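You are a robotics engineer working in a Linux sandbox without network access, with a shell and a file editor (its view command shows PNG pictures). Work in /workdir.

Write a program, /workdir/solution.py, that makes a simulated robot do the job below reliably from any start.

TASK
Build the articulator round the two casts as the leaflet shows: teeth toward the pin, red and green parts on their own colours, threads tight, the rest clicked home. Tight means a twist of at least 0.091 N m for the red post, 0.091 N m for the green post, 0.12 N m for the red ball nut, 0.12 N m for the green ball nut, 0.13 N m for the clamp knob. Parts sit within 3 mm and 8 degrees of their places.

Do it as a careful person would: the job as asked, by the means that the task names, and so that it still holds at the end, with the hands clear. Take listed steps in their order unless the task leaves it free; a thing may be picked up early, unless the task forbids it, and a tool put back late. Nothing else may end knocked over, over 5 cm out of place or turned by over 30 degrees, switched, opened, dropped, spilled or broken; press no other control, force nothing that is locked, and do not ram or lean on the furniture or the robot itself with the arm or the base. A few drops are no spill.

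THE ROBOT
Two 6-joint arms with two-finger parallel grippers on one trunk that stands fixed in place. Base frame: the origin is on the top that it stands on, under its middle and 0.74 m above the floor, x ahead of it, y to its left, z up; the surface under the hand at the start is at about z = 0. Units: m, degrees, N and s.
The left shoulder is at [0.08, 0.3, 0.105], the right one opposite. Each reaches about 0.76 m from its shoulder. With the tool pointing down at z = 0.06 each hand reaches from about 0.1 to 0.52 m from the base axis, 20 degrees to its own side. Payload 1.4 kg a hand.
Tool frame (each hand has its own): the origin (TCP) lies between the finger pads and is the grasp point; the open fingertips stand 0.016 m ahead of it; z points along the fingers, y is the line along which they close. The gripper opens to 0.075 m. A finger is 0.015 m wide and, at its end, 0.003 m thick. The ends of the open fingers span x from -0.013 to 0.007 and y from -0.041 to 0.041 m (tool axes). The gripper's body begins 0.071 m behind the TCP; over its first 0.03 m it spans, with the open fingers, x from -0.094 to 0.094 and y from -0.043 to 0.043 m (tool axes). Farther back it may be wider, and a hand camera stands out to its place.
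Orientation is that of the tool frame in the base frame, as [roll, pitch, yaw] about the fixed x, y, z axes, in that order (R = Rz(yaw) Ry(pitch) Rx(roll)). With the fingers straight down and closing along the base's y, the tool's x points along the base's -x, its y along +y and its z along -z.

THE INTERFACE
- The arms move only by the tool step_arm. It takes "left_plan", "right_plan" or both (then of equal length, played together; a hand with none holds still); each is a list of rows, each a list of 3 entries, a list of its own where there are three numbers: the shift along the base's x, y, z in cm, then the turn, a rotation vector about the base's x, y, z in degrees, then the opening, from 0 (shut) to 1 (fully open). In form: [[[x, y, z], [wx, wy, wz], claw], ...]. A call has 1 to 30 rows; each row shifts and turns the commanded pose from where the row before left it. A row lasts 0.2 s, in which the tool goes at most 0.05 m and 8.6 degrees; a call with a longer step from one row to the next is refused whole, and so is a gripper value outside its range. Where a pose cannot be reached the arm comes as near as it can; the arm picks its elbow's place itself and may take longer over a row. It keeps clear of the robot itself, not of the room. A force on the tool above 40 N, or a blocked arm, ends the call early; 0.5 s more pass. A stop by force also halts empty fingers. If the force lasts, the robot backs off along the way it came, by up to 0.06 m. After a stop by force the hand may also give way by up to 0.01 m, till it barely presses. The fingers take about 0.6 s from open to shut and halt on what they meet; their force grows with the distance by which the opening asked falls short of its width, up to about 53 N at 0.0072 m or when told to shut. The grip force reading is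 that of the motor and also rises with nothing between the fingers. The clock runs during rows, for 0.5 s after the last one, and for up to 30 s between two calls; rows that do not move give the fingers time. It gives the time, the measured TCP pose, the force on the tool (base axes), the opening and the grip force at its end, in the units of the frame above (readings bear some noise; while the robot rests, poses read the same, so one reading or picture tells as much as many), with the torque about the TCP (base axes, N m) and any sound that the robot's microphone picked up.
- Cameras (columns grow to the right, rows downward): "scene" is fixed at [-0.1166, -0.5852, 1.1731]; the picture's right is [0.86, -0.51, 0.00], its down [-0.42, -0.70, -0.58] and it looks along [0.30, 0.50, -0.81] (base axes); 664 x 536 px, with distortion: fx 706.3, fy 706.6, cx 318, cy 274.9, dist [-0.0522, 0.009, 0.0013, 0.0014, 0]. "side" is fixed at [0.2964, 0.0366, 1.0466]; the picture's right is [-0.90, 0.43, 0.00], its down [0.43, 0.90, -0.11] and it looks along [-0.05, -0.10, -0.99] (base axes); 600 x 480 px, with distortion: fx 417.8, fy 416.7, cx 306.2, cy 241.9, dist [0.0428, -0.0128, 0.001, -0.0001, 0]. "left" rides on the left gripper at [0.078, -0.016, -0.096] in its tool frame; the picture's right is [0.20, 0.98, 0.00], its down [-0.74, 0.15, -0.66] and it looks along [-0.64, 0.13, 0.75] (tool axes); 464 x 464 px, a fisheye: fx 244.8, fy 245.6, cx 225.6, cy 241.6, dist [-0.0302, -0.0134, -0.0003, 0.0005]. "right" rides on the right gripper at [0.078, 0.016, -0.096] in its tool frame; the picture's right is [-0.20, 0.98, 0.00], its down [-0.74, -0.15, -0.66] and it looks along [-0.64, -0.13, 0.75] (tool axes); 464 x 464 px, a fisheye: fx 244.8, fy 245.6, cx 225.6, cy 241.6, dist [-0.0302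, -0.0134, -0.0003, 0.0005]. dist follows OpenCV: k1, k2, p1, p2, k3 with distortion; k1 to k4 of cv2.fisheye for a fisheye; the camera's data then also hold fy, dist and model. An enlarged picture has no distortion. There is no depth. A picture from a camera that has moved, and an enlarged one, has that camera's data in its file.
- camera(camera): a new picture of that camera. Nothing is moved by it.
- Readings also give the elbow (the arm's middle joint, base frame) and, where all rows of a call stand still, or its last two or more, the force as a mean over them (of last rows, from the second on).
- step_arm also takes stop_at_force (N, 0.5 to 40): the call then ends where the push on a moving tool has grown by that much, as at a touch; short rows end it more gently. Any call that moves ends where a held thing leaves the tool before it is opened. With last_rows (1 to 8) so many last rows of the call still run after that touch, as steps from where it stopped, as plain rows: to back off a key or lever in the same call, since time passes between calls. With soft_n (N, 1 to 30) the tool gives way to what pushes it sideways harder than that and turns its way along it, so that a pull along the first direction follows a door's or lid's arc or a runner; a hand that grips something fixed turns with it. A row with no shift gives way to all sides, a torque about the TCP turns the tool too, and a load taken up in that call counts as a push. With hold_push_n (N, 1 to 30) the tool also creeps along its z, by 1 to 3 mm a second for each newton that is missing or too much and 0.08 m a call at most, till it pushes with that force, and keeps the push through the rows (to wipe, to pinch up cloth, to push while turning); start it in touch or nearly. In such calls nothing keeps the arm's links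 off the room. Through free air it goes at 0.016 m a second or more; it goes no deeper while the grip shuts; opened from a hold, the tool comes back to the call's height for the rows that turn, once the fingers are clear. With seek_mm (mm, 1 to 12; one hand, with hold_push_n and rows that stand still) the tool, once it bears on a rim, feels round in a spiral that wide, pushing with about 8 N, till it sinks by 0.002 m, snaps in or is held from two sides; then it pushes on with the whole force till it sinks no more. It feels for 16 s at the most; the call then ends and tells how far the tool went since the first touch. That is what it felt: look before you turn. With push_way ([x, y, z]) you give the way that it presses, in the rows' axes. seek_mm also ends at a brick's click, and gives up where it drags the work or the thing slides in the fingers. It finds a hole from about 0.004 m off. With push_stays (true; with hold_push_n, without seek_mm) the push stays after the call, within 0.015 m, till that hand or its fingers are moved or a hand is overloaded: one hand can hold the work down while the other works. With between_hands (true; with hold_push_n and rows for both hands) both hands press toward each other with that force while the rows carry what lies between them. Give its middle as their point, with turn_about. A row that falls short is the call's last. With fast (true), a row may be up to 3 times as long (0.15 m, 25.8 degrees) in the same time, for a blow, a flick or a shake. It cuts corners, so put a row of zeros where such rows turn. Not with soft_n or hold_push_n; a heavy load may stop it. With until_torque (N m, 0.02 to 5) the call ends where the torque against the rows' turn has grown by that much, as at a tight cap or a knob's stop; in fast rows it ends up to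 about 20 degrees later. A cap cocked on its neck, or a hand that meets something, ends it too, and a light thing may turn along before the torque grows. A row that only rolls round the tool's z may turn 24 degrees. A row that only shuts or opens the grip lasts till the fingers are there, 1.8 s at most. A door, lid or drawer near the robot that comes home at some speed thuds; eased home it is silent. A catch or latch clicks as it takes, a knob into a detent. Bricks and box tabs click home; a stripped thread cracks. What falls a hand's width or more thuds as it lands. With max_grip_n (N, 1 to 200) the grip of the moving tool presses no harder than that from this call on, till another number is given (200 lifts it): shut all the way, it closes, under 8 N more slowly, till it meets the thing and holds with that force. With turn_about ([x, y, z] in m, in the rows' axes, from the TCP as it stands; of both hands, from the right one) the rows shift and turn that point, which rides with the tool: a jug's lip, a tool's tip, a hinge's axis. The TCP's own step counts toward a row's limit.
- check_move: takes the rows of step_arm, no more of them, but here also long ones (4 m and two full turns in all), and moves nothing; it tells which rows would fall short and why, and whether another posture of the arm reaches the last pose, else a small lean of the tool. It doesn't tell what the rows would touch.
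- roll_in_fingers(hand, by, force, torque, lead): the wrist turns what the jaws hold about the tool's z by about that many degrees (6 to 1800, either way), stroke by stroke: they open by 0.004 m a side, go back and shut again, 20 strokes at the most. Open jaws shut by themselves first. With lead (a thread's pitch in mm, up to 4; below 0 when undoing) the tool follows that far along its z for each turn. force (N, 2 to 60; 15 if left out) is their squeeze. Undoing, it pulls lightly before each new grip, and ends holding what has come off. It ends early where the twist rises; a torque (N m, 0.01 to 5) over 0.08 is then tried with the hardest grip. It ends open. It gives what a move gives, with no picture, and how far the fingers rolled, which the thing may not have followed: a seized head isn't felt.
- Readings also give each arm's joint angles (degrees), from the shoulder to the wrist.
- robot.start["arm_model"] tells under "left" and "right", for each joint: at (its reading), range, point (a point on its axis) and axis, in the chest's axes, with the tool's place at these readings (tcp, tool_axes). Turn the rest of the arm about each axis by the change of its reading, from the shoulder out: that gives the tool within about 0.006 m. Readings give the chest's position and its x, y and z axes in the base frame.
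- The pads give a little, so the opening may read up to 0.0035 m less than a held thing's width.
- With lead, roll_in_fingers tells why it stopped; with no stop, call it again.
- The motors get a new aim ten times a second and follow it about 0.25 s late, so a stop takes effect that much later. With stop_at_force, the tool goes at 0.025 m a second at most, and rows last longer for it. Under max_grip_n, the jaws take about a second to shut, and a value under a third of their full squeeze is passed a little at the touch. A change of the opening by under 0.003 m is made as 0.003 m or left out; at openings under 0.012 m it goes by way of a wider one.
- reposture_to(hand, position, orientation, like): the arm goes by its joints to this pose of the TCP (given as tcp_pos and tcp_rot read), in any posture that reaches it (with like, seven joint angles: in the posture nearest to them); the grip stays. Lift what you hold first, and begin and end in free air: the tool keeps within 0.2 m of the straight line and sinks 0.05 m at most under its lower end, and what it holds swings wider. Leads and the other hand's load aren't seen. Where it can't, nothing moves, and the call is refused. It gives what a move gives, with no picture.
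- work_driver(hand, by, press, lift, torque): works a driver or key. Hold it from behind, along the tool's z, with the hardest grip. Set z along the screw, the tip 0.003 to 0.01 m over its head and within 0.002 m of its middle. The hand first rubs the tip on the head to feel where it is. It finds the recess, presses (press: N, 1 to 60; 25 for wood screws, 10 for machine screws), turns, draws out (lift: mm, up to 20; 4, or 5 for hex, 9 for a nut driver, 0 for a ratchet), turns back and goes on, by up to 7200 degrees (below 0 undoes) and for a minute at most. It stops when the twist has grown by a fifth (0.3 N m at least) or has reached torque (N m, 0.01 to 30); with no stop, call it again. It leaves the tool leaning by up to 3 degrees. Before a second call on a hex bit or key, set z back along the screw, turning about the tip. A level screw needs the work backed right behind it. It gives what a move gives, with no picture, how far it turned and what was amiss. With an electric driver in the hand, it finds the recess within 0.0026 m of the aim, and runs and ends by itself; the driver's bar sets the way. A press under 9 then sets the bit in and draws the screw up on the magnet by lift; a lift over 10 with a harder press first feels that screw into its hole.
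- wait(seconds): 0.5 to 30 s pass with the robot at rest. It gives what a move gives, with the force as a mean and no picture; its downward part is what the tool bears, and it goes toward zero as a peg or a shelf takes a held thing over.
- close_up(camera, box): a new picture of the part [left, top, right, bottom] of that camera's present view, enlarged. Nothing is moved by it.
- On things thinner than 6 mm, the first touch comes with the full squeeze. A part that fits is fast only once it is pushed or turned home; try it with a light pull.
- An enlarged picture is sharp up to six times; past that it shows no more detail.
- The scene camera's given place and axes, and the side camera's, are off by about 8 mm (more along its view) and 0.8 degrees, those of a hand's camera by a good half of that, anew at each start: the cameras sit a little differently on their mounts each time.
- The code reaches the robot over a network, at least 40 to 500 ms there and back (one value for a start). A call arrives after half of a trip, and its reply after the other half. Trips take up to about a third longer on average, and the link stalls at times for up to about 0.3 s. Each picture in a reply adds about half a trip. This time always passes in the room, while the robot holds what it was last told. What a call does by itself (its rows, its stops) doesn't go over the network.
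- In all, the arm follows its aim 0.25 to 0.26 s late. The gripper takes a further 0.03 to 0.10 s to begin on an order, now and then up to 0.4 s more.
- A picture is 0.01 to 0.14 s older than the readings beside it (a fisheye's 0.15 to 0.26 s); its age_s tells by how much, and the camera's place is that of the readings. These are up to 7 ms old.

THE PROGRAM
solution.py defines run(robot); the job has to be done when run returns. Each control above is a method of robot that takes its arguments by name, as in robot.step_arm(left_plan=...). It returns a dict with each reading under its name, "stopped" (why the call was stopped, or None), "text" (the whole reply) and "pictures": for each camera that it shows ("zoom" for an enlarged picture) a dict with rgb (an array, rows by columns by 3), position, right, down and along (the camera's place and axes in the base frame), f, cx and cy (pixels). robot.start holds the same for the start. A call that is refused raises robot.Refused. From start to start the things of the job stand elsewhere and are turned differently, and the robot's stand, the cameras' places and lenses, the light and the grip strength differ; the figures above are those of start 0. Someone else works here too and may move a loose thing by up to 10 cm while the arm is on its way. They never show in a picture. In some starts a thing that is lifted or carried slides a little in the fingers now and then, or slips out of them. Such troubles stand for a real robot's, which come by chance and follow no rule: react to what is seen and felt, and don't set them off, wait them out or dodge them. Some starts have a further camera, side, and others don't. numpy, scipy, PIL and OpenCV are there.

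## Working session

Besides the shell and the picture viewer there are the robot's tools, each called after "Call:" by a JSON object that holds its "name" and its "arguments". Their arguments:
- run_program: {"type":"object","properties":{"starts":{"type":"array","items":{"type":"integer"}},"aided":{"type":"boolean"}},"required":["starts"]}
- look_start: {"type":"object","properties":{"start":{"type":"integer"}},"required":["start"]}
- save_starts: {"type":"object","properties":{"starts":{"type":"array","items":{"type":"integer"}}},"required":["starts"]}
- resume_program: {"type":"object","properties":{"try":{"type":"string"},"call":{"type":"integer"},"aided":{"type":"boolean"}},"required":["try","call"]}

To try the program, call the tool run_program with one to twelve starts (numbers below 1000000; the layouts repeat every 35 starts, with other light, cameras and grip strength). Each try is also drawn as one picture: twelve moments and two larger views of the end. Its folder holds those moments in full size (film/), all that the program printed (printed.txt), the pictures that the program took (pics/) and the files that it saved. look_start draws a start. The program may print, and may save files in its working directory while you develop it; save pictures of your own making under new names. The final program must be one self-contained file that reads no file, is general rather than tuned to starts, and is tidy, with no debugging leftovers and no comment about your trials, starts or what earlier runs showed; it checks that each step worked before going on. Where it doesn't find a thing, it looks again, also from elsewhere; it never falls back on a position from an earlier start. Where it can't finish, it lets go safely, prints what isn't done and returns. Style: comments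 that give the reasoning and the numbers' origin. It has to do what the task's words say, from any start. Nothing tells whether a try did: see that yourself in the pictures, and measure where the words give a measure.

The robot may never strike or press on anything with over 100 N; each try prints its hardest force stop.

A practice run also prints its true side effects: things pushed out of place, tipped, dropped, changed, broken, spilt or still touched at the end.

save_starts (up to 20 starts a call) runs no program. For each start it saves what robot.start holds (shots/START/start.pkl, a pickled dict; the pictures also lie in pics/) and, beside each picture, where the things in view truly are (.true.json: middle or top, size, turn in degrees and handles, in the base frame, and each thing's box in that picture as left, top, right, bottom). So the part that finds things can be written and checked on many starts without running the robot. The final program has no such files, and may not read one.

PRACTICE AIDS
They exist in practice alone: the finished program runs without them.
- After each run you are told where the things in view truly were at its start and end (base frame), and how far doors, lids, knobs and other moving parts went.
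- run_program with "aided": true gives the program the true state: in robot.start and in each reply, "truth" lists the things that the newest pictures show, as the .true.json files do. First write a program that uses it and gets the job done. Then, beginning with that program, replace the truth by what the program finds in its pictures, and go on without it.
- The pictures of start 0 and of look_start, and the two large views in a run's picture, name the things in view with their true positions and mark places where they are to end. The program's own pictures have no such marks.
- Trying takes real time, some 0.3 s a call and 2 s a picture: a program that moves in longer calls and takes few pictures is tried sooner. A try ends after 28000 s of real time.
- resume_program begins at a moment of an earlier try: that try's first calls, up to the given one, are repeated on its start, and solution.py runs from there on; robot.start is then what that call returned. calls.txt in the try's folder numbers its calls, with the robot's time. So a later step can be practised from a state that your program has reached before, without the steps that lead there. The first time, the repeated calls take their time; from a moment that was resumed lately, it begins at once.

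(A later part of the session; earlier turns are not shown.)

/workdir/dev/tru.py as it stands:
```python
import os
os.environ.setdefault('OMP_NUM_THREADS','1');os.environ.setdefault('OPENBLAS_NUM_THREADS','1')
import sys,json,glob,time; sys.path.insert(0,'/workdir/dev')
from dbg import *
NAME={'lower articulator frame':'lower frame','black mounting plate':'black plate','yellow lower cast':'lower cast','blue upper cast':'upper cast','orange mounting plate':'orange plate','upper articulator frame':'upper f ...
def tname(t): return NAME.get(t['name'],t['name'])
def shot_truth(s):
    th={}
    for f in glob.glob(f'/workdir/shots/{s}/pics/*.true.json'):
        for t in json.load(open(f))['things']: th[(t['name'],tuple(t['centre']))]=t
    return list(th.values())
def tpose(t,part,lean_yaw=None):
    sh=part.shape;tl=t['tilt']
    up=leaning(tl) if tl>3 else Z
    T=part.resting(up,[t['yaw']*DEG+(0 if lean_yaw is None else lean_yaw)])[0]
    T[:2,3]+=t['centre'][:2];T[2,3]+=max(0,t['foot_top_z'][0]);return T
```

```bash
cd /workdir; ls; wc -l src/*; cat solution.py; cat dev/har.py; cat dev/lg.sh; cat dev/ed.py
```

```text
dev
pics
runs
shots
solution.py
src
start0
tmp
    22 src/00_head.py
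    71 src/10_geom.py
    85 src/20_kin.py
    66 src/22_hand.py
   165 src/30_shape.py
   157 src/32_parts.py
   172 src/36_belief.py
   104 src/38_kit.py
   313 src/40_view.py
    59 src/44_camera.py
   213 src/50_arm.py
   140 src/60_find.py
   120 src/62_room.py
   226 src/64_bench.py
   304 src/66_plan.py
   167 src/70_hands.py
   260 src/74_fit.py
   206 src/80_job.py
  2850 total
import sys; sys.path.insert(0,'/workdir/dev')
from har import *
def run(robot):
    run_parts(begin(robot), 99, attempts=6)
from tru import *
import zlib,traceback,functools
G=dict(robot=None,calls=0,clock=0,n=0,log=None,truth={},depth=0,pics=True)
def log(*a):
    G['log'].write('%6.1f %s%s\n'%(G['clock'],' '*G['depth'],' '.join(str(x) for x in a)));G['log'].flush()
def f1(v): return '['+' '.join('%.1f'%x for x in np.ravel(v))+']'
class Proxy:
    def __getstate__(s): return {}
    def __setstate__(s,d): pass
    def __getattr__(s,n):
        if n.startswith('__'): raise AttributeError(n)
        a=getattr(G['robot'],n)
        if n in('start','Refused'): return a
        def call(**k):
            G['calls']+=1;r=a(**k)
            G['clock']=r.get('clock',G['clock']) or G['clock']
            if n=='close_up': G['piccall']=G['calls']
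            if 'truth' in r: G['last_truth']=r['truth']
            if n not in('close_up','camera'):
              for l in r['text'].split('\n'):
                if l.strip() and not any(l.startswith(x) for x in('clock','left_','right_','chest')) and 'joints allow' not in l and 'stops so far' not in l: log('>>',l[:300])
            return r
        return call
def true_all():
    out={}
    for c in('scene','side','left','right'):
        if c in G['robot'].start['pictures'] or G.get('resumed'):
            try: r=Proxy().camera(camera=c)
            except Exception: continue
            for t in r.get('truth',[]): out[(t['name'],tuple(np.round(t['centre'],2)))]=t
            if G.get('quick',True) and c=='side': break
    return list(out.values())
def true_rel(name):
    if not G['aided']: return
    th=true_all();F=[t for t in th if tname(t)=='lower frame']
    if not F: return
    F=F[0];sh=G['job'].bench.frame.shape;T=pose(F['centre'],rot(Z*F['yaw']*DEG))@pose(-sh.middle);T[2,3]=0
    for t in th:
        if tname(t)==name: log('TRUE',name,'rel',f1(apply(inv(T),t['centre'])/MM),'yaw %.0f tilt %.0f'%(wrapped((t['yaw']-F['yaw'])*DEG)/DEG,t['tilt']),'z',f1(np.array(t['foot_top_z'])/MM),'frame',f1(np.array(F['centre'][:2])/MM),F['yaw'])
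def wrap(cls,name,before=None,after=None):
    f=getattr(cls,name)
    @functools.wraps(f)
    def g(*a,**k):
        if before:
            m=before(*a,**k)
            if m is not None: log(name,m)
        G['depth']+=1
        try: r=f(*a,**k)
        finally: G['depth']-=1
        if after:
            m=after(r,*a,**k)
            if m is not None: log(name,'=',m)
        return r
    setattr(cls,name,g)
def nm(b): return getattr(b,'name','finger')
def st(a): return 'p%s F%s Mz%.2f w%.1f'%(f1(a.wrist.T[:3,3]/MM),f1(a.force),a.torque[2],a.width/MM)
def install_logging():
    obs=Bench.observe
    def observe(s,view,group,*a,**k):
        B=[b.T for b in group];C=view.T;rej=s.belief.reject;acc=s.belief.accept;info={}
        def note(ok):
            info['su']=s.belief.surprise();info['d']=difference(inv(view.T)@group[0].T,inv(C)@B[0]);info['ok']=ok
            if G['pics'] and (G.get('phase')!='survey'):
                G['n']+=1
                with open('obs.pkl','ab') as f: pickle.dump((G['n'],G.get('piccall'),view.camera.name,view.camera.neutral,view.T,[(nm(b),b.T) for b in group],B,[(nm(b),b.T) for b in s.bodies() if b not in group],view.focal,view.centre,view.blockers),f)
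                cv2.imwrite('ov/%04d.jpg'%G['n'],overlay(view,group,s.bodies(),1,'%d %s %s'%(G['n'],nm(group[0]),'' if ok else 'REJ')),[1,88])
        s.belief.reject=lambda:(note(False),rej());s.belief.accept=lambda:(note(True),acc())
        try: r=obs(s,view,group,*a,**k)
        finally: del s.belief.reject,s.belief.accept
        if G.get('phase')!='survey': log('see#%d'%G['n'],view.camera.name[:2],nm(group[0]),'-' if r is None else '%.2f'%r,'su%.1f'%info['su'],'d%s %.1f'%(f1(C[:3,:3]@info['d'][:3]/MM),np.linalg.norm(info['d'][3:])/DEG),'' if info['ok'] else 'REJ')
        return r
    Bench.observe=observe
    wrap(Bench,'admit',before=lambda s,v,p,T,sc:'%s %s %.2f at %s'%(v.camera.name,p.name,sc,f1(apply(T,p.shape.middle)/MM)))
    pm=core.plan_move
    def plan_move(b,p,*a,**k):
        t=time.process_time();m=pm(b,p,*a,**k)
        log('plan',p.name,'NONE' if m is None else '%s final=%s tilt %.0f>%.0f take%s q%s>%s'%(m.arm.side,m.final,angle_between((p.T@m.take)[:3,2],-Z)/DEG,angle_between(m.place[:3,2],-Z)/DEG,f1(apply(m.take,TIP)/MM),(inverse(m.arm.side,p.T@m.take)/DEG).round().astype(int),(inverse(m.arm.side,m.place)/DEG).round().astype(int)),'%.1fs'%(time.process_time()-t));return m
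    core.plan_move=plan_move
    wrap(Hands,'travel',after=lambda r,s,a,q:'%s %s'%(a.side,st(a)))
    wrap(Hands,'close_in',after=lambda r,s,a,goal,pt,*x:'J2 %.2f rest %s tilt %.1f %s'%(r/DEG,f1((apply(goal(),pt)-apply(a.wrist.T,pt)-a.point_jacobian(apply(a.wrist.T,pt))[:3,1]*r)/MM),np.linalg.norm(difference(goal(),a.wrist.T)[3:5])/DEG,st(a)))
    wrap(Arm,'creep',after=lambda r,a,t:f1(t/DEG))
    wrap(Arm,'sink',after=lambda r,a,*x,**k:st(a))
    def seat(r,s,p,*c):
        d=np.sqrt(np.diag(s.belief.doubt(p,p.on,p.T[:3,3])))[:3]
        return '%s h %.1f off %s sd %s tilt %.1f'%(r,height_of(p)/MM,f1((p.T[:2,3]-seat_of(p)[:2,3])/MM),f1(d/MM),angle_between(p.T[:3,2],Z)/DEG)
    wrap(Fitter,'see_seat',after=seat)
    wrap(Fitter,'witnesses',after=lambda r,s,a,p,*x:'%s eye %s q%s'%([c.name for c in r],f1((r[0].T[:3,3]-p.T[:3,3])/MM),(a.partner.wrist.q/DEG).round().astype(int)))
    wrap(Fitter,'see_articulator',after=lambda r,s,c,p=None:'%s %s yaw %.1f'%(c.name,r,yaw_of(s.bench.frame.T)/DEG))
    for n in('pick','set_down'): wrap(Hands,n,before=lambda s,m,p:p.name)
    wrap(Fitter,'mate',before=lambda s,m,p:p.name)
    wrap(Job,'clear_hands',before=lambda s,**k:'')
    wrap(Room,'give_way',before=lambda s,p:f1(p/MM))
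    wrap(Job,'find',before=lambda s,p:p.name)
    wrap(Fitter,'push_home',before=lambda s,p:p.name,after=lambda r,s,p:'click %s'%p.clicked)
    wrap(Fitter,'tighten',before=lambda s,p:p.name,after=lambda r,s,p:'turned %.0f'%(p.turned/DEG))
    wrap(Fitter,'check_seat',before=lambda s,a,p,*x:true_rel(p.name),after=lambda r,s,a,p,*x:'h %.1f'%(height_of(p)/MM))
    wrap(Job,'install',after=lambda r,s,p:true_rel(p.name))
    wrap(Arm,'follow',after=lambda r,a,*x,**k:st(a) if not r else None)
    wrap(Fitter,'stroke',after=lambda r,s,a,p,w,an,push=0,lim=0:'%.0f left %.0f push %d lim %.2f %s'%(an/DEG,turns_left(p)/DEG,push,lim,' '.join('%.2f'%x for x in r)))
    wrap(Arm,'send',after=lambda r,a,aims,**k:st(a) if G.get('verbose') or sys._getframe(2).f_code.co_name=='press' else None)
    snd=Arm.send
    def send(a,aims,**k):
        b=a.wrist.reading;r=snd(a,aims,**k)
        with open('sends.pkl','ab') as f: pickle.dump((G['clock'],a.side,sys._getframe(1).f_code.co_name,sys._getframe(2).f_code.co_name,a.load is not None,b,np.array(aims),a.wrist.reading,r,a.force,a.torque),f)
        return r
    Arm.send=send
def checkpoint(job,tag):
    g,job.bench.room.glimpses=job.bench.room.glimpses,[]
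    open('ck_%s.pkl'%tag,'wb').write(zlib.compress(pickle.dumps((job,G['calls'],G['n'])),1));job.bench.room.glimpses=g
    log('CHECKPOINT',tag,'call',G['calls'],'cpu %.0f'%time.process_time())
def check_survey(job,fix):
    B=job.bench;th=G['start_truth'] if G['aided'] else []
    if G['aided']:
        seen={(t['name'],tuple(np.round(t['centre'],2))):t for t in th+true_all()};th=list(seen.values())
    F=[t for t in th if tname(t)=='lower frame'];off=apply(B.frame.T,B.frame.shape.middle)-F[0]['centre'] if F and B.frame.score>0 else np.zeros(3)
    o=[]
    for p in B.things:
        c=[t for t in th if tname(t)==p.name];m=apply(p.T,p.shape.middle) if p.score>0 else np.full(3,9.)
        d=min([np.linalg.norm((m-off-t['centre'])[:2]) for t in c]) if c else -1e-3
        o.append('%s %.2f%s'%(p.name,p.score,' WRONG' if d>.02 else ''))
    log('SURVEY off',f1(off/MM),'; '.join(o))
def patch(job):
    if not hasattr(job.bench.room,'yields'): job.bench.room.yields=np.zeros(job.bench.room.shape,np.uint8);job.bench.turn_rack()
    if not hasattr(job.bench.room,'foot'): job.bench.room.foot=np.full(job.bench.room.shape[1],np.inf)
    for a in job.bench.arms:
        if not hasattr(a,'shunned'): a.shunned=[]
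        a.parking=np.array([95 if a.side=='left' else -95,6,63,80,0,0])*DEG
    for p,n in zip(job.bench.parts,kit()):
        for k,v in vars(n).items():
            if k not in('value','parent','on','score','home','turned','clicked','duds','cramped') or not hasattr(p,k): setattr(p,k,v)
def begin(robot,resume=None):
    G.update(robot=robot,log=open('log.txt','w'),aided='truth' in robot.start,start_truth=robot.start.get('truth'));os.makedirs('ov',exist_ok=True);install_logging()
    if resume:
        job,G['calls'],G['n']=pickle.loads(zlib.decompress(open(resume,'rb').read()));G['resumed']=True
        patch(job)
    else:
        job=Job(Proxy());G['phase']='survey';G['job']=job;job.survey();G['phase']=None;check_survey(job,True)
    G['job']=job;return job
def run_parts(job,upto=99,skip=(),attempts=4,room=True):
    core.ATTEMPTS=attempts;core.print=lambda *a:(log('SETBACK',*a),print('%.0f'%G['clock'],*a))
    for k,p in enumerate(job.bench.parts[:upto]):
        if p.home or k in skip: continue
        checkpoint(job,'%02d'%k);log('=====',p.name)
        try:
            if k==1 and room: job.make_room()
            job.persist(p)
        except Exception:
            checkpoint(job,'fail');log('FAIL',traceback.format_exc());print('FAIL',p.name,traceback.format_exc().strip().split('\n')[-1]);break
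    job.finish();log('END cpu %.0f rss %d'%(time.process_time(),__import__('resource').getrusage(0).ru_maxrss/1024))
#!/bin/bash
# lg.sh RUN FROM TO [all]: the log between two times, without the plain lines
awk -v a=$2 -v b=$3 '$1+0>=a && $1+0<=b' /workdir/runs/$1/log.txt | if [ -z "$4" ]; then grep -v "see#.*[0-9] $\|creep\|CHECKP"; else cat; fi | sed 's/  */ /g' | cut -c1-${W:-170}
def sub(f,a,b):
    f='/workdir/'+(f if '/' in f else [x for x in __import__('glob').glob('src/%s*'%f,root_dir='/workdir')][0])
    s=open(f).read();assert s.count(a)==1,(f,s.count(a),a);open(f,'w').write(s.replace(a,b))
def between(f,a,b,new):
    f='/workdir/'+(f if '/' in f else [x for x in __import__('glob').glob('src/%s*'%f,root_dir='/workdir')][0])
    s=open(f).read();assert s.count(a)==1,(f,s.count(a),a);i=s.index(a);j=s.index(b,i+1) if b else len(s);open(f,'w').write(s[:i]+new+s[j:])
```

```bash
cd /workdir; cat src/00_head* src/10_geom* src/20_kin* src/22_hand*
```

```text
"""Builds the dental articulator of the leaflet with two soft arms."""
import contextlib
import itertools
import math
import re
from collections import namedtuple

import cv2
import numpy as np
from scipy import ndimage
from scipy.spatial import ConvexHull
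from scipy.spatial.distance import cdist
from scipy.spatial.transform import Rotation

MM = 0.001
DEG = math.pi / 180
X, Y, Z = np.eye(3)


class Setback(Exception):
    """A step did not work out, and is to be tried again from a new look."""


# ======================================================================================
# Poses. A pose is a 4 x 4 matrix; lengths are metres and angles radians.
# ======================================================================================

def unit(v):
    v = np.asarray(v, float)
    return v / np.maximum(np.linalg.norm(v, axis=-1, keepdims=True), 1e-12)


def rot(vector):
    """Rotation matrix of a rotation vector, or a stack of them."""
    vector = np.array(vector, float)
    if vector.ndim == 1:
        return cv2.Rodrigues(vector)[0]
    return Rotation.from_rotvec(vector.reshape(-1, 3)).as_matrix().reshape(vector.shape + (3,))


def rotvec(matrix):
    return Rotation.from_matrix(matrix[:3, :3]).as_rotvec()


def pose(place=(0, 0, 0), rotation=np.eye(3)):
    T = np.zeros(np.broadcast_shapes(np.shape(place)[:-1], np.shape(rotation)[:-2]) + (4, 4))
    T[..., :3, :3], T[..., :3, 3], T[..., 3, 3] = rotation, place, 1
    return T


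def inv(T):
    return pose(-T[:3, :3].T @ T[:3, 3], T[:3, :3].T)


def apply(T, points):
    """The points as placed by T; a stack of poses gives a stack of point lists."""
    return np.asarray(points, float) @ np.swapaxes(T[..., :3, :3], -1, -2) + (
        T[:3, 3] if T.ndim == 2 else T[..., None, :3, 3])


def shifted(T, shift):
    return pose(T[..., :3, 3] + shift, T[..., :3, :3])


def nudged(T, step):
    """T shifted by step[:3] and turned about its own origin by step[3:], both in outer axes."""
    return pose(T[:3, 3] + step[:3], rot(step[3:]) @ T[:3, :3])


def difference(A, B):
    """The step that nudges B onto A."""
    return np.r_[A[:3, 3] - B[:3, 3], rotvec(A[:3, :3] @ B[:3, :3].T)]


def angle_between(a, b):
    return math.atan2(np.linalg.norm(np.cross(a, b)), np.dot(a, b))


def swing(a, b):
    """The smallest rotation that takes direction a to direction b."""
    axis = np.cross(a, b)
    if np.linalg.norm(axis) < 1e-9:
        axis = np.cross(a, X if abs(a[0]) < 0.9 else Y)
    return rot(unit(axis) * angle_between(a, b))


def yaw_of(T):
    return math.atan2(T[1, 0], T[0, 0])


def wrapped(angle):
    return (angle + math.pi) % (2 * math.pi) - math.pi


# ======================================================================================
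# Arm geometry, worked out from the joint axes in robot.start["arm_model"]. The left arm is the
# mirror image of the right one, so its joints 1, 5 and 6 are counted the other way round here.
# ======================================================================================

SIDES = ("left", "right")
ARM_BASE = {"left": np.array([0.06, 0.3, 0.105]), "right": np.array([0.06, -0.3, 0.105])}
SHOULDER_OUT, UPPER_ARM, FOREARM, WRIST = 0.02, 0.264, 0.25224, 0.074
FOREARM_KINK = 13.76 * DEG
TCP_FROM_WRIST = np.array([0.044, 0.0, 0.1663])        # the fingers stand beside the roll axis
JOINT_LOW = np.array([-148, -88, 2, -88, -88, -118]) * DEG
JOINT_HIGH = np.array([148, 118, 175, 88, 88, 118]) * DEG
TOOL_DOWN = np.diag([-1.0, 1.0, -1.0])


def link_frames(side, q):
    """Poses of the upper arm, forearm, wrist link, wrist centre and tool, also for a stack of q."""
    q1, q2, q3, q4, q5, q6 = np.moveaxis(q, -1, 0)[..., None]
    turn = rot(Z * q1)
    place = ARM_BASE[side] + SHOULDER_OUT * turn[..., 0]
    frames = []
    for lean, length in ((q2, UPPER_ARM), (q2 + q3 - FOREARM_KINK, FOREARM), (q2 + q3 + q4, WRIST)):
        axes = turn @ rot(Y * lean)
        frames.append(pose(place, axes))
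        place = place + axes[..., 2] * length
    axes = axes @ rot(X * q5)
    frames.append(pose(place, axes))
    axes = axes @ rot(Z * q6)
    return frames + [pose(place + axes @ TCP_FROM_WRIST, axes)]


def forward(side, q):
    return link_frames(side, q)[-1]


def jacobian(side, q):
    """Shift and turn of the TCP for a turn of each joint."""
    upper, fore, wrist, centre, tool = link_frames(side, q)
    points = np.array([ARM_BASE[side]] + [T[:3, 3] for T in (upper, fore, wrist, centre, centre)])
    axes = np.array([Z, upper[:3, 1], upper[:3, 1], upper[:3, 1], centre[:3, 0], centre[:3, 2]])
    return np.vstack([np.cross(axes, tool[:3, 3] - points).T, axes.T])


def inverse(side, T):
    """Joint angles (elbow up) for one tool pose or a stack of them; NaN beyond the arm's length."""
    R = T[..., :3, :3]
    w = T[..., :3, 3] - R @ TCP_FROM_WRIST - ARM_BASE[side]
    q1 = np.arctan2(w[..., 1], w[..., 0])
    c, s = np.cos(q1)[..., None], np.sin(q1)[..., None]
    out, across = c * R[..., 0, :] + s * R[..., 1, :], c * R[..., 1, :] - s * R[..., 0, :]
    lean = np.arctan2(out[..., 2], R[..., 2, 2]) % (2 * math.pi)
    r = np.hypot(w[..., 0], w[..., 1]) - SHOULDER_OUT - WRIST * np.sin(lean)
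    h = w[..., 2] - WRIST * np.cos(lean)
    with np.errstate(invalid="ignore"):
        bend = np.arccos((r * r + h * h - UPPER_ARM ** 2 - FOREARM ** 2) / (2 * UPPER_ARM * FOREARM))
    q2 = np.arctan2(r, h) - np.arctan2(FOREARM * np.sin(bend), UPPER_ARM + FOREARM * np.cos(bend))
    q3 = bend + FOREARM_KINK
    return np.stack([q1, q2, q3, lean - q2 - q3, -np.arcsin(np.clip(across[..., 2], -1, 1)),
                     np.arctan2(across[..., 0], across[..., 1])], -1)


def joint_room(q):
    """How far the tightest joint is from its end; negative for a pose out of reach."""
    return np.nan_to_num(np.minimum(q - JOINT_LOW, JOINT_HIGH - q).min(-1), nan=-1.0)


def inverse_leaning(side, T):
    """As inverse(), but the tool leans outward where the wrist cannot bend so far, as happens high up."""
    for _ in range(5):
        q = inverse(side, T)
        excess = np.nan_to_num(np.maximum(q[..., 3:4] - 82 * DEG, 0), nan=10 * DEG)
        axis = np.cross(unit((T[..., :3, 3] - ARM_BASE[side]) * (1, 1, 0)), Z)
        T = pose(T[..., :3, 3], rot(axis * 0.7 * excess) @ T[..., :3, :3])
    return inverse(side, T)


def weight_torques(q):
    """What the arm's weight asks of joints 2 to 4 (N m). The masses (1.4, 1.0 and 1.45 kg) are guesses
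    from the links' sizes; only their ratios matter."""
    upper, fore, hand = np.sin([q[1], q[1] + q[2] - FOREARM_KINK, q[1] + q[2] + q[3]])
    fourth = 1.45 * 0.09 * hand
    third = fourth + (0.13 + 1.45 * FOREARM) * fore
    return 9.81 * np.array([third + (1.4 * 0.13 + 2.45 * UPPER_ARM) * upper, third, fourth])



# The robot's bulk, as spheres (x, y, z, radius), measured in the fixed cameras' pictures. The big ones
# have a few millimetres to spare, since a degree of error moves them more than it does the fingertips.

# Sections of a finger in mm: tool z, its inner and outer face from the gripping plane, and its heel in x.
FINGER_SECTIONS = np.array([(16, 0, 2.75, -4.5), (2.5, 0, 5.15, -16.8), (-11.3, 0.85, 7.65, -29.3),
                            (-39, 2.5, 19.2, -54.6), (-53, 3.4, 25, -95)])
FINGER_FRONT = 6.5
TIP = np.array([0.001, 0.0, 0.016])                     # the middle between the fingertips, in tool axes


def blade_spheres():
    spheres = []
    for z in (14.6, 12, 8.5, 4, -2, -9, -17, -26, -36, -47):
        inner, outer, heel = (np.interp(-z, -FINGER_SECTIONS[:, 0], FINGER_SECTIONS[:, k]) for k in (1, 2, 3))
        radius = (outer - inner) / 2
        spheres += [(x, inner + radius, z, radius) for x in np.linspace(heel + radius, FINGER_FRONT - radius, 4)]
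    return np.array(spheres + [(x, 14, -60, 14) for x in (-83, -63, -43, -23, -3)]) * MM


BLADE_SPHERES = blade_spheres()
PALM_SPHERES = np.array([(x, y, -78, 16) for x in (-83, -63, -43, -23, -3) for y in (-34, -11, 11, 34)]
                        + [(-44, 0, z, 34) for z in (-105, -130, -166)]) * MM


def placed(T, spheres):
    centres = apply(T, spheres[..., :3])
    return np.concatenate([centres, np.broadcast_to(spheres[..., 3:], centres.shape[:-1] + (1,))], -1)


def gap_between(spheres, others):
    """The least gap from each of a stack of sphere lists to one other list."""
    flat = spheres.reshape(-1, 4)
    gaps = (cdist(flat[:, :3], others[:, :3]) - others[:, 3]).min(1) - flat[:, 3]
    return gaps.reshape(spheres.shape[:-1]).min(-1)


def finger_spheres(opening):
    """Both blades in tool axes, for one opening or a stack of them."""
    blade = BLADE_SPHERES + np.multiply.outer(opening, (0, 0.5, 0, 0))[..., None, :]
    return np.concatenate([blade, blade * (1, -1, 1, 1)], -2)


def hand_spheres(side):
    """The palm and the camera in tool axes."""
    way = 1 if side == "right" else -1
    camera = np.array([(85, 16 * way, -105, 23)] + [(x, x / 6 * way, x * 0.3 - 131, 11) for x in (0, 20, 40, 60)]) * MM
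    return np.vstack([PALM_SPHERES, camera])


LINK_SPHERES = [np.linspace((0, 0, 0, 0.04), (0, 0, UPPER_ARM, 0.047), 7),
                np.linspace((-0.058, 0, 0.014, 0.045), (0, 0, FOREARM, 0.04), 7),
                np.array([(0, 0, 0.037, 0.04), (-0.03, 0, WRIST, 0.042), (-0.058, 0, WRIST, 0.042)])]


def link_spheres(side, q):
    """Upper arm, forearm and wrist link, with the motor that stands out from it, in base axes."""
    return np.concatenate([placed(T, spheres) for T, spheres in zip(link_frames(side, q), LINK_SPHERES)], -2)


# The mast between the arms, and the arms' feet with their plates.
STAND_SPHERES = np.array([(-0.33 * z, 0, z, 0.05 if z < 0.1 else 0.03) for z in np.arange(0.02, 0.9, 0.03)]
                         + [(0.06, y, z, 0.05) for y in (-0.3, 0.3) for z in (0.02, 0.06, 0.1)])
PLATE_SPHERES = np.array([(x, y + d, 0, 0.022) for x in (0.035, 0.06, 0.085) for y in (-0.3, 0.3)
                          for d in np.linspace(-0.085, 0.085, 7)])
```

```bash
cd /workdir; cat src/50_arm*
```

```text
# ======================================================================================
# Moving an arm. Joint angles are true ones, as believed, unless they are called readings.
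# ======================================================================================

FULL_OPENING = 0.075
# Fitted to the logged aims, readings and forces of many moves: the stiffness of the joints (N m per
# radian), how far a sliding joint trails its aim (give or take 0.2 degrees), and how much farther
# joints 2 to 4 do for each N m that they bear.
STIFFNESS = np.array([80, 80, 80, 10, 10, 10])
LAG = np.array([0.53, 0.38, 0.5, 0.72, 0.88, 0.82]) * DEG
LAG_UNDER_LOAD = np.array([0.125, 0.125, 0.45]) * DEG
CLOSE_ENOUGH = np.array([0.06, 0.1, 0.1, 0.07, 0.08, 0.2]) * DEG       # about the readings' noise


def read_pose(reply, side):
    return pose(reply[side + "_tcp_pos"], Rotation.from_euler("xyz", reply[side + "_tcp_rot"], degrees=True).as_matrix())


def joint_line(*stations, step=2 * DEG):
    return np.vstack([stations[0]] + [np.linspace(a, b, 2 + int(np.abs(b - a).max() / step))[1:]
                                      for a, b in zip(stations, stations[1:])])


class Arm:
    def __init__(self, robot, belief, side):
        self.robot, self.belief, self.side = robot, belief, side
        self.aim = read_pose(robot.start, side)         # the commanded pose, which the rows count from
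        self.wrist = Wrist(side, inverse(side, self.aim))
        belief.add(self.wrist, Wrist.SPREAD)
        self.camera = Camera(robot, belief, side, self.wrist)
        self.fingers = [Body(finger(way), np.eye(4), self.wrist) for way in (-1, 1)]
        self.opening, self.load, self.held_width, self.clicks = FULL_OPENING, None, 0.0, 0
        self.partner = None
        self.extra_lags = np.zeros((2, 6))              # learned, for joints that turn backward and forward
        self.shunned = []                               # postures in which something has gone wrong
        # Turned to its own side and drawn up, it is out of the other's way and of the fixed cameras'.
        self.parking = np.array([95 if side == "left" else -95, 6, 63, 80, 0, 0]) * DEG
        self.note(robot.start)

    def note(self, reply):
        self.reply, self.width = reply, reply[self.side + "_gripper_width"]
        self.force, self.torque = (np.array(reply[self.side + name]) for name in ("_wrist_force", "_torque"))
        heard = set(re.findall("snap|click|pop", reply.get("text", "")))
        self.clicks += bool(heard - {"pop"}) - ("pop" in heard)         # a push fit pops as it comes out
        self.belief.move_arm(self.wrist, inverse(self.side, read_pose(reply, self.side)))
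        for body, way in zip(self.fingers, (-1, 1)):
            body.value = pose(Y * way * self.width / 2)

    def spheres(self, q):
        """Its bulk in a posture, without the thin blades of the fingers."""
        fingers = finger_spheres(self.width)
        hand = np.vstack([fingers[fingers[:, 3] > 0.012], hand_spheres(self.side)])
        return np.vstack([placed(forward(self.side, q), hand), link_spheres(self.side, q)])

    def ends(self, q):
        """The fingers and what they carry, in one posture or a stack of them."""
        spheres = finger_spheres(max(self.width, self.opening))
        if self.load is not None:
            spheres = np.vstack([spheres, placed(self.load.value, self.load.shape.spheres)])
        return placed(forward(self.side, q), spheres)

    def from_shunned(self, q):
        """How far each of a stack of postures is from the shunned ones. The roll matters least."""
        weights = (1, 1, 1, 0.7, 0.7, 0.4)
        return cdist(q * weights, np.array(self.shunned) * weights).min(1) if self.shunned else np.full(len(q), math.pi)

    def reading_for(self, q):
        return q - self.wrist.error(q - self.wrist.error(q))

    def room(self, q):
        """As joint_room(), for the readings that go with these angles."""
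        return joint_room(q - self.wrist.value[:6])

    def send(self, aims, **options):
        """Plays one row for each of the joint aims. Tells whether all of them were carried out."""
        rows, longest = [], 3 if options.get("fast") else 1
        for q in aims:
            T = forward(self.side, np.clip(q, JOINT_LOW, JOINT_HIGH))
            step = difference(T, self.aim)
            count = 1 + int(max(np.linalg.norm(step[:3]) / 0.048, np.linalg.norm(step[3:]) / (8.4 * DEG)) / longest)
            rows += [[(step[:3] * 100 / count).tolist(), (step[3:] / DEG / count).tolist(),
                      self.opening / FULL_OPENING]] * count
            self.aim = T
        for first in range(0, len(rows), 30):
            self.note(self.robot.step_arm(**{self.side + "_plan": rows[first:first + 30]}, **options))
            self.partner.note(self.reply)               # an arm at rest creeps, by some millimetres a minute
            if self.reply["stopped"] or "out of reach" in self.reply["text"]:
                self.regain_aim()
                return False
        return True

    def regain_aim(self):
        """After a call that ended early the commanded pose is known only if the reply tells of it."""
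        reply, self.aim = self.reply, read_pose(self.reply, self.side)
        if "now the measured one" not in reply["text"]:
            try:
                self.note(self.robot.reposture_to(hand=self.side, position=reply[self.side + "_tcp_pos"],
                                                  orientation=reply[self.side + "_tcp_rot"],
                                                  like=reply[self.side + "_joint angles"]))
            except self.robot.Refused:
                pass

    def lead(self):
        return inverse(self.side, self.aim) - self.wrist.reading

    def lag(self, way, q=None):
        """How far the aim must be ahead for the joints to slide in the ways given by signs."""
        lag = LAG + np.where(way > 0, self.extra_lags[1], self.extra_lags[0])
        lag[1:4] += LAG_UNDER_LOAD * np.abs(weight_torques(self.wrist.reading if q is None else q))
        return way * lag

    def resting_lead(self):
        """The lead that is farthest from making any joint slide."""
        return (self.lag(np.ones(6)) + self.lag(-np.ones(6))) / 2

    def learn_lags(self, turned):
        """Friction differs with the start, the posture and the load. In free air a joint that has just
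        turned shows its lag, and one that has not shows how large that is at least."""
        for row, way in enumerate((-1, 1)):
            excess = way * (self.lead() - self.lag(np.full(6, way)))
            self.extra_lags[row] += np.where(turned * way > 0.2 * DEG, 0.6 * excess, np.maximum(excess, 0))
        self.extra_lags = self.extra_lags.clip(-1.2 * LAG, 1.5 * LAG)

    def follow(self, path, speed=0.045, push=None, **options):
        """Moves along a dense joint path, speed metres a row at most and gently at both ends. With push,
        a point and a force, the hand is in touch with something."""
        readings = np.array([self.wrist.reading] + [self.reading_for(q) for q in path[1:]])
        readings[1:, 3] = np.minimum(readings[1:, 3], 85.5 * DEG)       # at its very end joint 4 falls short
        poses = forward(self.side, readings)
        steps = np.array([difference(b, a) for a, b in zip(poses, poses[1:])])
        # The longest turn of a row, 8.6 degrees, counts as much as its longest shift, 0.05 m.
        lengths = np.maximum(np.linalg.norm(steps[:, :3], axis=1), np.linalg.norm(steps[:, 3:], axis=1) / 3.1) + 1e-9
        gone = np.cumsum(lengths) - lengths / 2
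        rows = np.r_[0, np.cumsum(lengths / np.minimum(speed, 0.004 + 0.7 * np.minimum(gone, lengths.sum() - gone)))]
        times = np.linspace(0, rows[-1], 2 + int(rows[-1]))
        readings = np.stack([np.interp(times, rows, column) for column in readings.T], 1)
        aims, way, run = [], np.zeros(6), np.zeros(6)
        for before, after in zip(readings, readings[1:]):
            way = np.where(np.abs(after - before) > 0.02 * DEG, np.sign(after - before), way)
            run = np.maximum(run * way, 0) * way + after - before
            aims.append(after + self.lag(way, after) + (self.bias_for(*push, after + self.wrist.error(after)) if push else 0))
        done = self.send(aims + aims[-1:], **options)
        if done and not push:
            self.learn_lags(run + self.wrist.reading - readings[-1])
        return done

    def line_to(self, T):
        """The joint path that takes the tool straight to T, leaning it only where it must."""
        start = self.wrist.T
        step = difference(T, start)
        count = 2 + int(max(np.linalg.norm(step[:3]) / (3 * MM), np.linalg.norm(step[3:]) / (2 * DEG)))
        poses = np.array([nudged(start, step * share) for share in np.linspace(0, 1, count)])
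        path = inverse(self.side, poses)
        if self.room(path[1:]).min() < 0:
            path = np.where(self.room(path)[:, None] < 0, inverse_leaning(self.side, poses), path)
        if np.isnan(path).any():
            raise Setback("the arm does not reach")
        return path

    def point_jacobian(self, point, q=None):
        q = self.wrist.q if q is None else q
        matrix = jacobian(self.side, q)
        matrix[:3] += np.cross(matrix[3:].T, point - forward(self.side, q)[:3, 3]).T
        return matrix

    def fine_turns(self, point, shift, turn):
        """The turns of four joints that shift a point of the hand and turn it about the vertical. Joint 2
        makes the last way down; the others are the wrist's, which run smoothly, unless it leans far."""
        matrix, options = self.point_jacobian(point)[[0, 1, 2, 5]], []
        for joints, price in (([1, 3, 4, 5], 1), ([1, 2, 4, 5], 3), ([0, 1, 3, 5], 3), ([0, 1, 2, 5], 5)):
            solver = np.linalg.pinv(matrix[:, joints])
            turns = np.zeros(6)
            turns[joints] = solver @ np.r_[shift, turn]
            options.append((price * np.linalg.norm(solver[:, :3]), turns))
        return min(options, key=lambda option: option[0])[1]

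    def bias_for(self, point, force, q=None):
        """How far the aim must lie beyond the joints for a point of the hand to exert a force."""
        return self.point_jacobian(point, q)[:3].T @ force / STIFFNESS

    def creep(self, turns):
        """Turns joints by small angles, watching the readings; the others are left at rest."""
        goal, way = self.wrist.reading + turns, np.sign(turns)
        for _ in range(4):
            before = self.wrist.reading
            way *= (goal - before) * way > CLOSE_ENOUGH
            if not way.any():
                break
            self.send([np.where(way, goal + self.lag(way), before + self.resting_lead())] * 2)
            self.learn_lags(self.wrist.reading - before)
        self.relax()

    def sink(self, angle, bias=0.0):
        """Lowers the hand by joint 2 alone, so that friction holds the others where they were set."""
        second = np.eye(6)[1]
        start = self.wrist.reading + np.where(second, self.lag(second * np.sign(angle)), self.resting_lead())
        aims = [start + second * angle * share for share in np.linspace(0, 1, 3 + int(abs(angle) / (0.5 * DEG)))[1:]]
        return self.send(aims + [aims[-1] + bias / 2, aims[-1] + bias])

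    def relax(self):
        self.send([self.wrist.reading + self.resting_lead()])

    def ease_off(self):
        """Takes a push away gently, so that the hand does not spring."""
        rest = self.resting_lead()
        self.send([self.wrist.reading + rest + (self.lead() - rest) * share for share in (0.7, 0.4, 0.1, -0.1)])
        self.relax()

    def set_grip(self, opening, **options):
        self.opening = float(opening)
        return self.send([inverse(self.side, self.aim)], **options)
```

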